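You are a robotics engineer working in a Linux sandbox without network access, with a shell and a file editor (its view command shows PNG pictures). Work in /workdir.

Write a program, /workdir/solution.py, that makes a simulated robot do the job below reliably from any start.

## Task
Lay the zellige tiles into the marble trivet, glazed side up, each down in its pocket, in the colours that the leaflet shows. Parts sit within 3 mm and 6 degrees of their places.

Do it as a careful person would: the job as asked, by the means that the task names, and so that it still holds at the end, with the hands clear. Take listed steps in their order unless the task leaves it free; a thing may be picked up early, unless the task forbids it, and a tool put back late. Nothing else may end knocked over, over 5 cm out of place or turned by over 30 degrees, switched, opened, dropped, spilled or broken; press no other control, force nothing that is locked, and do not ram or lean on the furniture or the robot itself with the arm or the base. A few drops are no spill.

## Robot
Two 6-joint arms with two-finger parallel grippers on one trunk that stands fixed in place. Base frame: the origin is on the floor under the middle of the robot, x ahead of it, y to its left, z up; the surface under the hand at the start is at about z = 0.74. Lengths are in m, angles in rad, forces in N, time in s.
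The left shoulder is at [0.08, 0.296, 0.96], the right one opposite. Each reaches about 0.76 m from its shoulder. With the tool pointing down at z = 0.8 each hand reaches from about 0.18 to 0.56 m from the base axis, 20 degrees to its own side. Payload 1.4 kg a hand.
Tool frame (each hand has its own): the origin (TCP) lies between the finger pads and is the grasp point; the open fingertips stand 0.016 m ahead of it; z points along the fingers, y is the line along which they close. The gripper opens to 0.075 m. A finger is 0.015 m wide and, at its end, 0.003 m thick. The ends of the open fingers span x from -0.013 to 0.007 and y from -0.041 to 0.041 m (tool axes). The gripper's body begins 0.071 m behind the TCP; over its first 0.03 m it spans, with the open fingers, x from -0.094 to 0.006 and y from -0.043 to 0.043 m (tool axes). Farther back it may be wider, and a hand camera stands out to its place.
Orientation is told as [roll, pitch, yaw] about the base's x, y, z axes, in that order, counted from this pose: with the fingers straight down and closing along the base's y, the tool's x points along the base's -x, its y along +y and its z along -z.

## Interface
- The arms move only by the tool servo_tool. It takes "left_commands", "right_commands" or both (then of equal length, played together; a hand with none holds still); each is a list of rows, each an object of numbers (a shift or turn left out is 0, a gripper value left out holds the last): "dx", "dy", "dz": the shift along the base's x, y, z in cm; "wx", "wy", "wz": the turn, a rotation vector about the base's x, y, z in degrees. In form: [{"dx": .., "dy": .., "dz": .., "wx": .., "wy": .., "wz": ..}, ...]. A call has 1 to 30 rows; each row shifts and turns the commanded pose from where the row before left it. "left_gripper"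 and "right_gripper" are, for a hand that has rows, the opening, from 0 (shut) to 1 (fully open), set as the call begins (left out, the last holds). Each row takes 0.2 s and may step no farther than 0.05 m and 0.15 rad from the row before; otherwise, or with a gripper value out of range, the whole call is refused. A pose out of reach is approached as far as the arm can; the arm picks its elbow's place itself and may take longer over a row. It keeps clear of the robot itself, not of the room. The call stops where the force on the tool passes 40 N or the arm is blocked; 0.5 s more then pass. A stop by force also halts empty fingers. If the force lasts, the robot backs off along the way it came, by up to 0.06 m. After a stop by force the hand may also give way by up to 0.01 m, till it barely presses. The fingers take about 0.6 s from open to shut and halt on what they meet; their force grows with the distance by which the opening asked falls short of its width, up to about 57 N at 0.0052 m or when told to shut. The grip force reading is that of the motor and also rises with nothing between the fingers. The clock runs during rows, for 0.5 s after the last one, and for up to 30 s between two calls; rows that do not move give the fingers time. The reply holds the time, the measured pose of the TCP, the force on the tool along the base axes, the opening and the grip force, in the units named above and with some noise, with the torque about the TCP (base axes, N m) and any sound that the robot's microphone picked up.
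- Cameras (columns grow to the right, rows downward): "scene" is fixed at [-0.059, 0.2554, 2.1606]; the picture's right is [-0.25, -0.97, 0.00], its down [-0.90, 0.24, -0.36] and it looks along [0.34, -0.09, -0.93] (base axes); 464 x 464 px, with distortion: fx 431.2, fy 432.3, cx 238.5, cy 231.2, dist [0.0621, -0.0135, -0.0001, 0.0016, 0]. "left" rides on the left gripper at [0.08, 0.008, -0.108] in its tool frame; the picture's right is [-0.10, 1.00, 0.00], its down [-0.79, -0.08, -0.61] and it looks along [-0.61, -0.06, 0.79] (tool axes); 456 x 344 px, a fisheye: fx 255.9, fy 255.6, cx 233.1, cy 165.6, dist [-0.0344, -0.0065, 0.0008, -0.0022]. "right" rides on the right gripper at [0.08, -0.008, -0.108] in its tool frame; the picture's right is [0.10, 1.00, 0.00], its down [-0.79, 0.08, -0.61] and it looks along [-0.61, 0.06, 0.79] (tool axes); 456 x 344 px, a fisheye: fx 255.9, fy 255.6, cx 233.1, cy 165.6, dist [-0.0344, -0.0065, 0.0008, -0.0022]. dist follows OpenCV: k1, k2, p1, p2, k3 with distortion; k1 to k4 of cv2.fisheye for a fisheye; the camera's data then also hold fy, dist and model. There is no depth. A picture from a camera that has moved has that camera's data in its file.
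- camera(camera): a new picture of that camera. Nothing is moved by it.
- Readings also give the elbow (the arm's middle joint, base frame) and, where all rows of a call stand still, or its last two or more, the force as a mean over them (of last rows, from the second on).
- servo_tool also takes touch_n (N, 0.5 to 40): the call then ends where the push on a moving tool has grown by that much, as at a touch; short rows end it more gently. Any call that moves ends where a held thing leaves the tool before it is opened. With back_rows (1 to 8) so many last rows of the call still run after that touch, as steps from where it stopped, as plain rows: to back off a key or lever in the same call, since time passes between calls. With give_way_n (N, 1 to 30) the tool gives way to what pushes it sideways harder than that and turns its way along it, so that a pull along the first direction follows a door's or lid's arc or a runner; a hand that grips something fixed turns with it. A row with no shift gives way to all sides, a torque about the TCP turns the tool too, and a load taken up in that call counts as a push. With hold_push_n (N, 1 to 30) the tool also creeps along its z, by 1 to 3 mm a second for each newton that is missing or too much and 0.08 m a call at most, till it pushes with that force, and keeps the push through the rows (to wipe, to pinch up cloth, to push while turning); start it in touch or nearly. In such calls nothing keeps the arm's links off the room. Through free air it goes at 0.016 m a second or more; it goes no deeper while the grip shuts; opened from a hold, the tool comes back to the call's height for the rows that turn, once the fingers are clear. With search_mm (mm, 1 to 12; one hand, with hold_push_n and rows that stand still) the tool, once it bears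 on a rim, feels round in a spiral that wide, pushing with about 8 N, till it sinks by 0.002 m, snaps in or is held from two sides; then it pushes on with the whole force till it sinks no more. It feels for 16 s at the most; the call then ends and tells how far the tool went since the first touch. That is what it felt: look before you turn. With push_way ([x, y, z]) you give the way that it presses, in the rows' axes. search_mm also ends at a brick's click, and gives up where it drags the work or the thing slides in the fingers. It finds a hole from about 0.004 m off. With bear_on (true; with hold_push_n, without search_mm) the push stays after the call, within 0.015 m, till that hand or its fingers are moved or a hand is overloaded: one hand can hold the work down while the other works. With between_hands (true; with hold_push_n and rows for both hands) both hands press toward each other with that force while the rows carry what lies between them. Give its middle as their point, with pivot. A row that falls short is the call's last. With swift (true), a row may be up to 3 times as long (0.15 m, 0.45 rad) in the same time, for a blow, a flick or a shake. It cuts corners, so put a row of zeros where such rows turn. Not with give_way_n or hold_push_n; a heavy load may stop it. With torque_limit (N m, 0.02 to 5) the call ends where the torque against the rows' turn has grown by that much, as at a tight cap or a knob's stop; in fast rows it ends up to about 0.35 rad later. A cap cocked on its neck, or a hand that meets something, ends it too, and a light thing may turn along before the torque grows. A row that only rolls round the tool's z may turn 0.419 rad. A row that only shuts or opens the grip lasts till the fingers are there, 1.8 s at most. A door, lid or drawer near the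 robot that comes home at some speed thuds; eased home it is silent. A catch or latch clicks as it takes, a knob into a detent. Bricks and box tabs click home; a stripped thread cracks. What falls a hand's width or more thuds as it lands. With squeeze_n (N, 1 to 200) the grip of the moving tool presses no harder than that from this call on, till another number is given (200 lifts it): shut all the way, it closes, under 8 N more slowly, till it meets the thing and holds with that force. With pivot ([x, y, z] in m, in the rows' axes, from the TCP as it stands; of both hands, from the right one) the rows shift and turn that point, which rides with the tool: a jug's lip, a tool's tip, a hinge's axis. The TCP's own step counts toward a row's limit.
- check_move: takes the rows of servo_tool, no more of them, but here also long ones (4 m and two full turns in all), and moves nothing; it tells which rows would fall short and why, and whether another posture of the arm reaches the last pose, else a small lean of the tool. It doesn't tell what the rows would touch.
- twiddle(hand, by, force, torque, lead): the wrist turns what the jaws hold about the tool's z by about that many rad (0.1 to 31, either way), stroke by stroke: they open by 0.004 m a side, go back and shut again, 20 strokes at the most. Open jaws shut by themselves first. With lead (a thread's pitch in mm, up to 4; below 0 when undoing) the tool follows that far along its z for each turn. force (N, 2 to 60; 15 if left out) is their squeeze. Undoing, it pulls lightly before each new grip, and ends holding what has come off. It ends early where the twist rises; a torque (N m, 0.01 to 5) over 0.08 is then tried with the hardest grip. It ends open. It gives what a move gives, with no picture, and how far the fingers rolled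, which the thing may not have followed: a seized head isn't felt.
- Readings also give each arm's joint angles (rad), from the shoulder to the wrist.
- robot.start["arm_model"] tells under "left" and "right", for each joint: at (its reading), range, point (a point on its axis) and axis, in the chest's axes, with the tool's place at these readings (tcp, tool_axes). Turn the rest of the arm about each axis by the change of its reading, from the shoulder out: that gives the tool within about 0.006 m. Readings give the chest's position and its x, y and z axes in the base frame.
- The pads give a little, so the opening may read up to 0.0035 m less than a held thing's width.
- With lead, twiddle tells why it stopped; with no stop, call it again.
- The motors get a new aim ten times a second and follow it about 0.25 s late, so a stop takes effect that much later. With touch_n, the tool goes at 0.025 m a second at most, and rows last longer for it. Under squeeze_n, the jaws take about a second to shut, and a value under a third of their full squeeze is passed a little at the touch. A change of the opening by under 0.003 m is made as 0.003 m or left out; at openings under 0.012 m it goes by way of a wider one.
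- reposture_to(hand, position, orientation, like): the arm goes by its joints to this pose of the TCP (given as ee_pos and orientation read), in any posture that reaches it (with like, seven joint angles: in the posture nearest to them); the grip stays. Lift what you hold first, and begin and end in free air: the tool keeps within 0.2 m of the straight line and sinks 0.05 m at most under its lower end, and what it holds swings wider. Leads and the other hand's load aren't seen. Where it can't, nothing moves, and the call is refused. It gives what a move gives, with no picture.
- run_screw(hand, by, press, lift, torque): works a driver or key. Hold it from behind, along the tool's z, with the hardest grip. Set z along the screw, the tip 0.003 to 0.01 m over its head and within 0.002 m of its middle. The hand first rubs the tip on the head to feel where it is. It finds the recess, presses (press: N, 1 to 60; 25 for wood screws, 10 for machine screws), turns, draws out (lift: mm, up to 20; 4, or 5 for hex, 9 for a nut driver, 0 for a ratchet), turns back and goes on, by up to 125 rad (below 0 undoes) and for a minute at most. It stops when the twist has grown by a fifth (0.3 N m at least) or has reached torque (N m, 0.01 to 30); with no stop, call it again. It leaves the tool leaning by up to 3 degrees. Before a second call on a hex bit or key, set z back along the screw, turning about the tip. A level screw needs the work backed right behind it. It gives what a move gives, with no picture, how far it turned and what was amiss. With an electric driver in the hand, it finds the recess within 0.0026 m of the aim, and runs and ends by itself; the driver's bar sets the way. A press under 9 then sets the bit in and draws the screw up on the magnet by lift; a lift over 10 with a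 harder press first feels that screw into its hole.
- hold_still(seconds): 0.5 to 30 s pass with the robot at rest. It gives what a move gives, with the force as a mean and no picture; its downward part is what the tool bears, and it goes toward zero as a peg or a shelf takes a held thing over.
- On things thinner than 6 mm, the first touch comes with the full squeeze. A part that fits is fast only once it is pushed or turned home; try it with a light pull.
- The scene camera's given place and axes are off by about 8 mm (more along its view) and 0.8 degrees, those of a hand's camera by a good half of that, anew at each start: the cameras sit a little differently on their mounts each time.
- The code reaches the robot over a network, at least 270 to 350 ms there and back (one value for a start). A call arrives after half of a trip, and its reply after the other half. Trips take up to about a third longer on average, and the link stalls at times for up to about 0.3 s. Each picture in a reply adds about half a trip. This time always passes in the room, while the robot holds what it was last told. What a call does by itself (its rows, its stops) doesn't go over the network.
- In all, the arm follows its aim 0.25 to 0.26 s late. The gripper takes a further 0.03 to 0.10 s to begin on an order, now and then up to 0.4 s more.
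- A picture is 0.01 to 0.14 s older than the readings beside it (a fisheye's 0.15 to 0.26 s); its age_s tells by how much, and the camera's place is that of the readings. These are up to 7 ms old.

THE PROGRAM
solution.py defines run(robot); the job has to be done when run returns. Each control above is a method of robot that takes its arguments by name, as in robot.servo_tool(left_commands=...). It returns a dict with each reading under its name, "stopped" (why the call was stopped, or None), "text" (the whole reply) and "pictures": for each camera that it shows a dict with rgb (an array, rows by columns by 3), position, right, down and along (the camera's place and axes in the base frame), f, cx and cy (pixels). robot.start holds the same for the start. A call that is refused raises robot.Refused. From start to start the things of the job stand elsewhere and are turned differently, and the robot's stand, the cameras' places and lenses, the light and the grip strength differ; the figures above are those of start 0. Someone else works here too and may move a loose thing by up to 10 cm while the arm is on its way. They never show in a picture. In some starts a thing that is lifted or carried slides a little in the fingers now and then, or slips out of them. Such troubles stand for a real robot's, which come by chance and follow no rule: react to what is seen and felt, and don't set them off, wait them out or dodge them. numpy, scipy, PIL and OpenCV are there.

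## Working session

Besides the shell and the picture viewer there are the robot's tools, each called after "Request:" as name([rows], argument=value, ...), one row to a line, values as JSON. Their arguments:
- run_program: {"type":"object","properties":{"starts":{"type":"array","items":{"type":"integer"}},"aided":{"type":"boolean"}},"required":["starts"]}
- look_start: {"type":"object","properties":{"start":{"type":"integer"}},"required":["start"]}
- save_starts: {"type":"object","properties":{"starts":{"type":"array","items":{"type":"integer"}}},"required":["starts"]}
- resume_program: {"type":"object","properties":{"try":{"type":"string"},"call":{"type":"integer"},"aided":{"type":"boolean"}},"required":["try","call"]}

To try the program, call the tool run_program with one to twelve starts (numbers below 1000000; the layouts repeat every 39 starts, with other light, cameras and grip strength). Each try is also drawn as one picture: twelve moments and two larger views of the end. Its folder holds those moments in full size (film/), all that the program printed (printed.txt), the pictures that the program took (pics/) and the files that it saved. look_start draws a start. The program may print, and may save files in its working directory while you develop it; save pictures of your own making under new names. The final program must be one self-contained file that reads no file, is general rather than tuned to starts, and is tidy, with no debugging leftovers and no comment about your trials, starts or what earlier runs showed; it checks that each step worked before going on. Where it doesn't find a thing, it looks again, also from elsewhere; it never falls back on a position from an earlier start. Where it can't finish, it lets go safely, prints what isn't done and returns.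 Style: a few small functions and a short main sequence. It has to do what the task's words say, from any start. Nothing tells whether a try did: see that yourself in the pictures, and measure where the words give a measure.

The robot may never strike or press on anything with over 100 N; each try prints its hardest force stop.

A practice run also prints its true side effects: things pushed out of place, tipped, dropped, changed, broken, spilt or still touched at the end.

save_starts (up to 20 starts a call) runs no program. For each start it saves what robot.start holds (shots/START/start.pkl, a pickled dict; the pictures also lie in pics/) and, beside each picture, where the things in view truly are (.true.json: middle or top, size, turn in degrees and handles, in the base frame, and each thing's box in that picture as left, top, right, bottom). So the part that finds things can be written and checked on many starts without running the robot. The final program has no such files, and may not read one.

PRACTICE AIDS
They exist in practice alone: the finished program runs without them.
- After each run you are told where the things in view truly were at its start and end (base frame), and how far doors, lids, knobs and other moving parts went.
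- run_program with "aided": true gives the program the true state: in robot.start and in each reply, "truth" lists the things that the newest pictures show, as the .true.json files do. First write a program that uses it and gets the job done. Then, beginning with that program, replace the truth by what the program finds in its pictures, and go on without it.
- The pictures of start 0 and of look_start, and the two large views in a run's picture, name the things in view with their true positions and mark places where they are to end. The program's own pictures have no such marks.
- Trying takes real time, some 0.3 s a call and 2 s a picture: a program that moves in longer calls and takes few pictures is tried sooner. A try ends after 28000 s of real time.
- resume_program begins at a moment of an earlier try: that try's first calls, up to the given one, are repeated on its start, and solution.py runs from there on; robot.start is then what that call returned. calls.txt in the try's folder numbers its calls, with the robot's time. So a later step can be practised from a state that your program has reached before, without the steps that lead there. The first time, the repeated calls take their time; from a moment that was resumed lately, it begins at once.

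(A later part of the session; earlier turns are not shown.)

Request:
run_program(starts=[3], aided=true)

```text
start 3: the program crashed; ended at 468 s after 221 calls; force stops 0; side effects: none; picture: runs/013_start3/film.png
truly, at the start (base frame, m): marble trivet middle [0.51, 0.03, 0.75], turned -78.0 degrees; large star tile middle [0.468, 0.383, 0.756], turned 166.0 degrees; petal tile middle [0.399, 0.517, 0.756], turned 133.0 degrees; diamond tile middle [0.366, 0.425, 0.756], turned 31.0 degrees; petal tile middle [0.533, 0.5, 0.756], turned -90.0 degrees; diamond tile middle [0.533, -0.34, 0.756], turned -87.0 degrees; petal tile middle [0.278, 0.362, 0.748], turned 70.0 degrees; diamond tile middle [0.465, -0.24, 0.756], turned -87.0 degrees; petal tile middle [0.533, 0.3, 0.756], turned -93.0 degrees; diamond tile middle [0.479, 0.476, 0.756], turned -85.0 degrees; petal tile middle [0.465, -0.34, 0.756], turned -93.0 degrees; diamond tile middle [0.444, -0.463, 0.756], turned -176.0 degrees; petal tile middle [0.533, -0.24, 0.756], turned -90.0 degrees; diamond tile middle [0.428, 0.282, 0.756], turned -28.0 degrees; petal tile middle [0.295, -0.275, 0.748], turned 114.0 degrees; diamond tile middle [0.533, 0.4, 0.756], turned -87.0 degrees
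truly, at the end (base frame, m): marble trivet middle [0.51, 0.03, 0.75], turned -78.0 degrees; large star tile middle [0.51, 0.03, 0.761], turned -79.0 degrees; petal tile middle [0.474, 0.083, 0.761], turned 124.0 degrees; diamond tile middle [0.413, 0.01, 0.761], turned -168.0 degrees; petal tile middle [0.458, -0.006, 0.761], turned -146.0 degrees; diamond tile middle [0.533, -0.34, 0.756], turned -87.0 degrees; petal tile middle [0.278, 0.362, 0.748], turned 70.0 degrees; petal tile middle [0.547, -0.023, 0.761], turned -56.0 degrees; diamond tile middle [0.49, 0.127, 0.761], turned 102.0 degrees; petal tile middle [0.465, -0.34, 0.756], turned -93.0 degrees; diamond tile middle [0.444, -0.463, 0.756], turned -176.0 degrees; petal tile middle [0.533, -0.24, 0.756], turned -90.0 degrees; diamond tile middle [0.456, -0.053, 0.761], turned -124.0 degrees; petal tile middle [0.295, -0.275, 0.748], turned 114.0 degrees; diamond tile middle [0.427, 0.083, 0.761], turned 147.0 degrees; petal tile middle [0.533, -0.44, 0.756], turned -93.0 degrees
0.9  0.2  0.2 -0.  -0.1 -0.1] F [-2.3 -0.5  1.2] w 41.1 
   p2 [ 0.8 -0.2 -0.3 -0.   0.1  0.1] F [-3.5 -1.7  1.7] w 41.1 
   grip [ 2.2  1.1 -0.8  0.1 -0.   0.4] F [ 0.2 -0.3  2.7] w 28.2 
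   trivet [-0.6 -1.1 -0.1 -0.3 -0.  -0.1] 0.96
   d [-0.3 -0.9 -0.6 -0.1  0.  -0. ] F [ 1.5 -0.3  1.5] w 28.2 
   d [-0.2 -0.2  0.2 -0.   0.2 -0. ] F [-3.5  1.3  1.2] w 28.2 
   press [-0.4 -0.3 -0.1 -0.1  0.1 -0.1] F [0.5 0.4 1.3] w 28.2 
   press [-0.4 -1.1 -2.1 -0.1  0.  -0.2] F [-1.1  0.6  1.8] w 28.2 
   press [-0.3 -1.2 -3.7 -0.1  0.1 -0.2] F [-1.5  1.   5.5] w 28.2 
   open [ 0.4 -1.7 -2.5 -0.1 -0.3 -0.5] F [ 3.8 -0.4  1.2] w 35.1 
diamond 20 32.2 black diamond at 315 degrees
   p1 [ 0.8 -0.5  0.7 -0.1 -0.2 -0. ] F [-0.7 -0.2  2.3] w 41.1 
   p2 [-0.6  0.5 -0.4 -0.1  0.1  0.4] F [-1.8 -0.2  1.5] w 41.1 
   grip [ 2.   1.  -0.8  0.1 -0.4  0.5] F [ 2.3 -0.1  4.2] w 27.9 
   trivet [ 0.4 -1.3  1.2 -0.4 -0.  -0. ] 0.9
   d [-1.1  0.4 -0.7  0.1  0.3 -0.1] F [-5.9  4.3 -0.4] w 27.9 
   d [-0.  -0.6 -1.  -0.2  0.  -0.1] F [ 2.1 -1.9  0.3] w 27.9 
   press [ 0.6 -2.3  1.9 -0.7 -0.2 -0.3] F [-0.7  0.4  1. ] w 27.9 
   press [ 0.9 -1.9 -1.1 -0.7 -0.2 -0.2] F [-0.9  0.4  1.2] w 27.9 
   press [ 0.7 -1.7 -2.1 -0.7 -0.2 -0.1] F [ 0.6 -1.4  6.1] w 27.9 
   open [ 0.2 -1.7 -2.  -0.8 -0.2 -0.2] F [ 4.9 -3.4  4.7] w 34.8 
diamond 20 147.8 black diamond at 225 degrees
   p1 [ 0.2 -0.2  1.4  0.2 -0.1 -0.3] F [-0.7 -0.6  2. ] w 40.8 
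   p2 [-0.6  0.6  0.   0.1  0.   0.4] F [ 0.  -0.6  1.5] w 40.8 
   grip [-0.2  0.7 -0.1  0.1 -0.1  0.4] F [-1.2 -0.2  2.8] w 27.9 
   trivet [-1.2 -1.8 -0.3 -0.2  0.  -0.1] 0.9
   d [-0.   1.4 -0.8  0.  -0.2  0.2] F [-1.2 -0.7  0.8] w 27.9 
   d [-1.   0.4 -0.5  0.   0.2  0. ] F [-1.6  0.3  1.2] w 27.9 
   press [-1.   0.3 -0.   0.1  0.  -0.1] F [-1.3  1.4  1.2] w 27.9 
   press [-1.   0.6 -2.   0.2  0.1 -0.1] F [-1.4  0.6  3.3] w 27.9 
   press [-1.2  0.2 -2.6  0.1  0.2 -0.1] F [-3.7  3.2  9.2] w 27.9 
   open [-0.4  0.2 -2.2  0.1  0.2 -0.1] F [-1.7  0.5  0.7] w 34.8 
Traceback (most recent call last):
  File "solution.py", line 524, in run
    finally: pickle.dump(LOG,open('log.pkl','wb'))
             ~~~~~~~~~~~^^^^^^^^^^^^^^^^^^^^^^^^^^
_pickle.PicklingError: Can't pickle <class '<run_path>.View'>: import of module '<run_path>' failed
```

```bash
cd /workdir && grep -v -E "p1|^   d |open|grip" runs/013_start3/printed.txt | head -42 | cut -c1-250 | sed 's/array//g'; grep -h grip runs/013_start3/printed.txt; python3 - <<'EOF'
import cv2,glob,numpy as np
f=sorted(glob.glob('runs/013_start3/pics/*left.png'))[7:]
print(len(f))
rows=[np.hstack([cv2.resize(cv2.imread(f[5*k+j])[:260,90:380],None,fx=1.3,fy=1.3,interpolation=cv2.INTER_CUBIC) for j in range(5)]) for k in (0,1,2,5)]
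cv2.imwrite('v/a.png',np.vstack(rows))
EOF
```

```text
W [-4.4 -6.4  0.   0.   0.  -1. ] [(6, ([-1.3, -0.2,  0.9, -1.3,  1.8, -2. ]), ([-2.1, -0.3,  2.1]), ([124.1, 117.1, 100. ], dtype=float32)), (6, ([-1.2,  0.3,  0.5,  1.9,  0.5,  0.7]), ([ 2.1,  0.3, -1. ]), ([179.7, 160
large star 0 157.5 red large star at 0 degrees
   p2 [ 1.4 -1.7  0.5 -0.2 -0.  -0.1] F [0.2 0.6 1.3] w 59.1 
   trivet [-0.3 -2.4  0.5 -0.1  0.3 -0.1] 0.89
   press [-2.1  0.3  4.6  0.2  0.3  0. ] F [2.8 0.6 6.2] w 48.9 
   press [-2.1  0.7  3.4  0.2  0.4  0. ] F [-4.1  2.7  9.3] w 48.9 
   press [-2.   1.   1.9  0.1  0.4  0.2] F [ 3.8  1.4 11.8] w 49.2 
petal 35 180 blue petal at 202.5 degrees
   p2 [-0.5 -2.6 -2.4  0.1 -0.2 -0.1] F [ 1.7  2.5 -0.1] w 41.4 
   trivet [-0.5 -1.2 -0.3 -0.2 -0.1  0. ] 0.87
   press [ 2.1 -0.2 -1.  -0.1  0.2  0.2] F [-2.5  0.4  1. ] w 29.1 
   press [ 2.1  0.  -3.3 -0.2  0.1  0.2] F [0.  0.5 4.3] w 29.1 
   press [ 1.9 -0.6 -3.7 -0.4  0.   0.3] F [-1.6  1.3 10.1] w 29.1 
diamond 20 32.2 yellow diamond at 270 degrees
   p2 [ 0.   0.3  0.   0.1 -0.1  0.2] F [-0.5 -0.3  1.2] w 41.1 
   trivet [-0.9 -1.   0.5 -0.5  0.1 -0.1] 0.96
   press [-0.7  0.5  0.3 -0.3 -0.1 -0.2] F [-0.8  0.   0.6] w 27.9 
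   press [-0.6  0.1 -2.8 -0.4 -0.2 -0.2] F [ 2.6 -2.3  7.6] w 27.9 
   press [-1.   0.1 -3.4 -0.4 -0.1 -0.2] F [ 1.7 -0.7 10.6] w 27.9 
petal 10 180 blue petal at 292.5 degrees
   p2 [-0.1 -1.7  0.3 -0.   0.1  0. ] F [0.6 0.6 0.4] w 42.0 
   trivet [ 0.7 -1.1  1.2 -0.  -0.1  0.1] 0.91
   press [-0.4  0.5 -0.1 -0.2  0.4  0.3] F [-0.1 -0.9  4.1] w 29.4 
   press [-0.7  0.5 -3.6 -0.3  0.6  0.2] F [ 0.5 -0.9  3.9] w 29.4 
   press [-1.   0.4 -4.1 -0.4  0.6  0.2] F [ 2.4 -2.3  9.8] w 29.4 
petal 35 0 blue petal at 22.5 degrees
   p2 [ 1.2  0.1  1.1  0.   0.4 -0.1] F [-5.5 -0.4  0.6] w 42.3 
   trivet [ 0.5 -1.6  1.  -0.3 -0.2  0.1] 0.91
   press [-0.1  0.3  0.5  0.2  0.1  0.2] F [-0.3 -0.1  1. ] w 29.1 
   press [ 0.1  0.  -2.2  0.2  0.1  0.2] F [-1.2  0.9  2.3] w 29.1 
   press [-0.  -0.1 -3.3  0.2  0.1  0.2] F [-3.4  1.9  4.4] w 29.1 
diamond 10 147.8 yellow diamond at 180 degrees
   p2 [ 0.8 -0.2 -0.3 -0.   0.1  0.1] F [-3.5 -1.7  1.7] w 41.1 
   trivet [-0.6 -1.1 -0.1 -0.3 -0.  -0.1] 0.96
   press [-0.4 -0.3 -0.1 -0.1  0.1 -0.1] F [0.5 0.4 1.3] w 28.2 
   press [-0.4 -1.1 -2.1 -0.1  0.  -0.2] F [-1.1  0.6  1.8] w 28.2 
   press [-0.3 -1.2 -3.7 -0.1  0.1 -0.2] F [-1.5  1.   5.5] w 28.2 
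diamond 20 32.2 black diamond at 315 degrees
   p2 [-0.6  0.5 -0.4 -0.1  0.1  0.4] F [-1.8 -0.2  1.5] w 41.1 
   trivet [ 0.4 -1.3  1.2 -0.4 -0.  -0. ] 0.9
   press [ 0.6 -2.3  1.9 -0.7 -0.2 -0.3] F [-0.7  0.4  1. ] w 27.9 
   press [ 0.9 -1.9 -1.1 -0.7 -0.2 -0.2] F [-0.9  0.4  1.2] w 27.9 
   grip [ 1.4 -1.8 -0.7 -0.1 -0.1 -0.2] F [-2.2 -0.5  3.6] w 48.9 
   grip [ 1.  -1.3 -1.8  0.3 -0.5 -0.1] F [-1.1 -0.1  0.6] w 29.1 
   grip [ 0.7  2.1 -0.   0.2 -0.3  0.5] F [1.  0.6 0. ] w 27.9 
   grip [-0.1 -0.3 -0.8  0.1 -0.1  0.3] F [-5.4 -2.5  0. ] w 29.4 
   grip [ 0.7 -0.2 -2.3  0.1  0.1 -0. ] F [1.5 0.8 0. ] w 29.1 
   grip [ 2.2  1.1 -0.8  0.1 -0.   0.4] F [ 0.2 -0.3  2.7] w 28.2 
   grip [ 2.   1.  -0.8  0.1 -0.4  0.5] F [ 2.3 -0.1  4.2] w 27.9 
   grip [-0.2  0.7 -0.1  0.1 -0.1  0.4] F [-1.2 -0.2  2.8] w 27.9 
40
```

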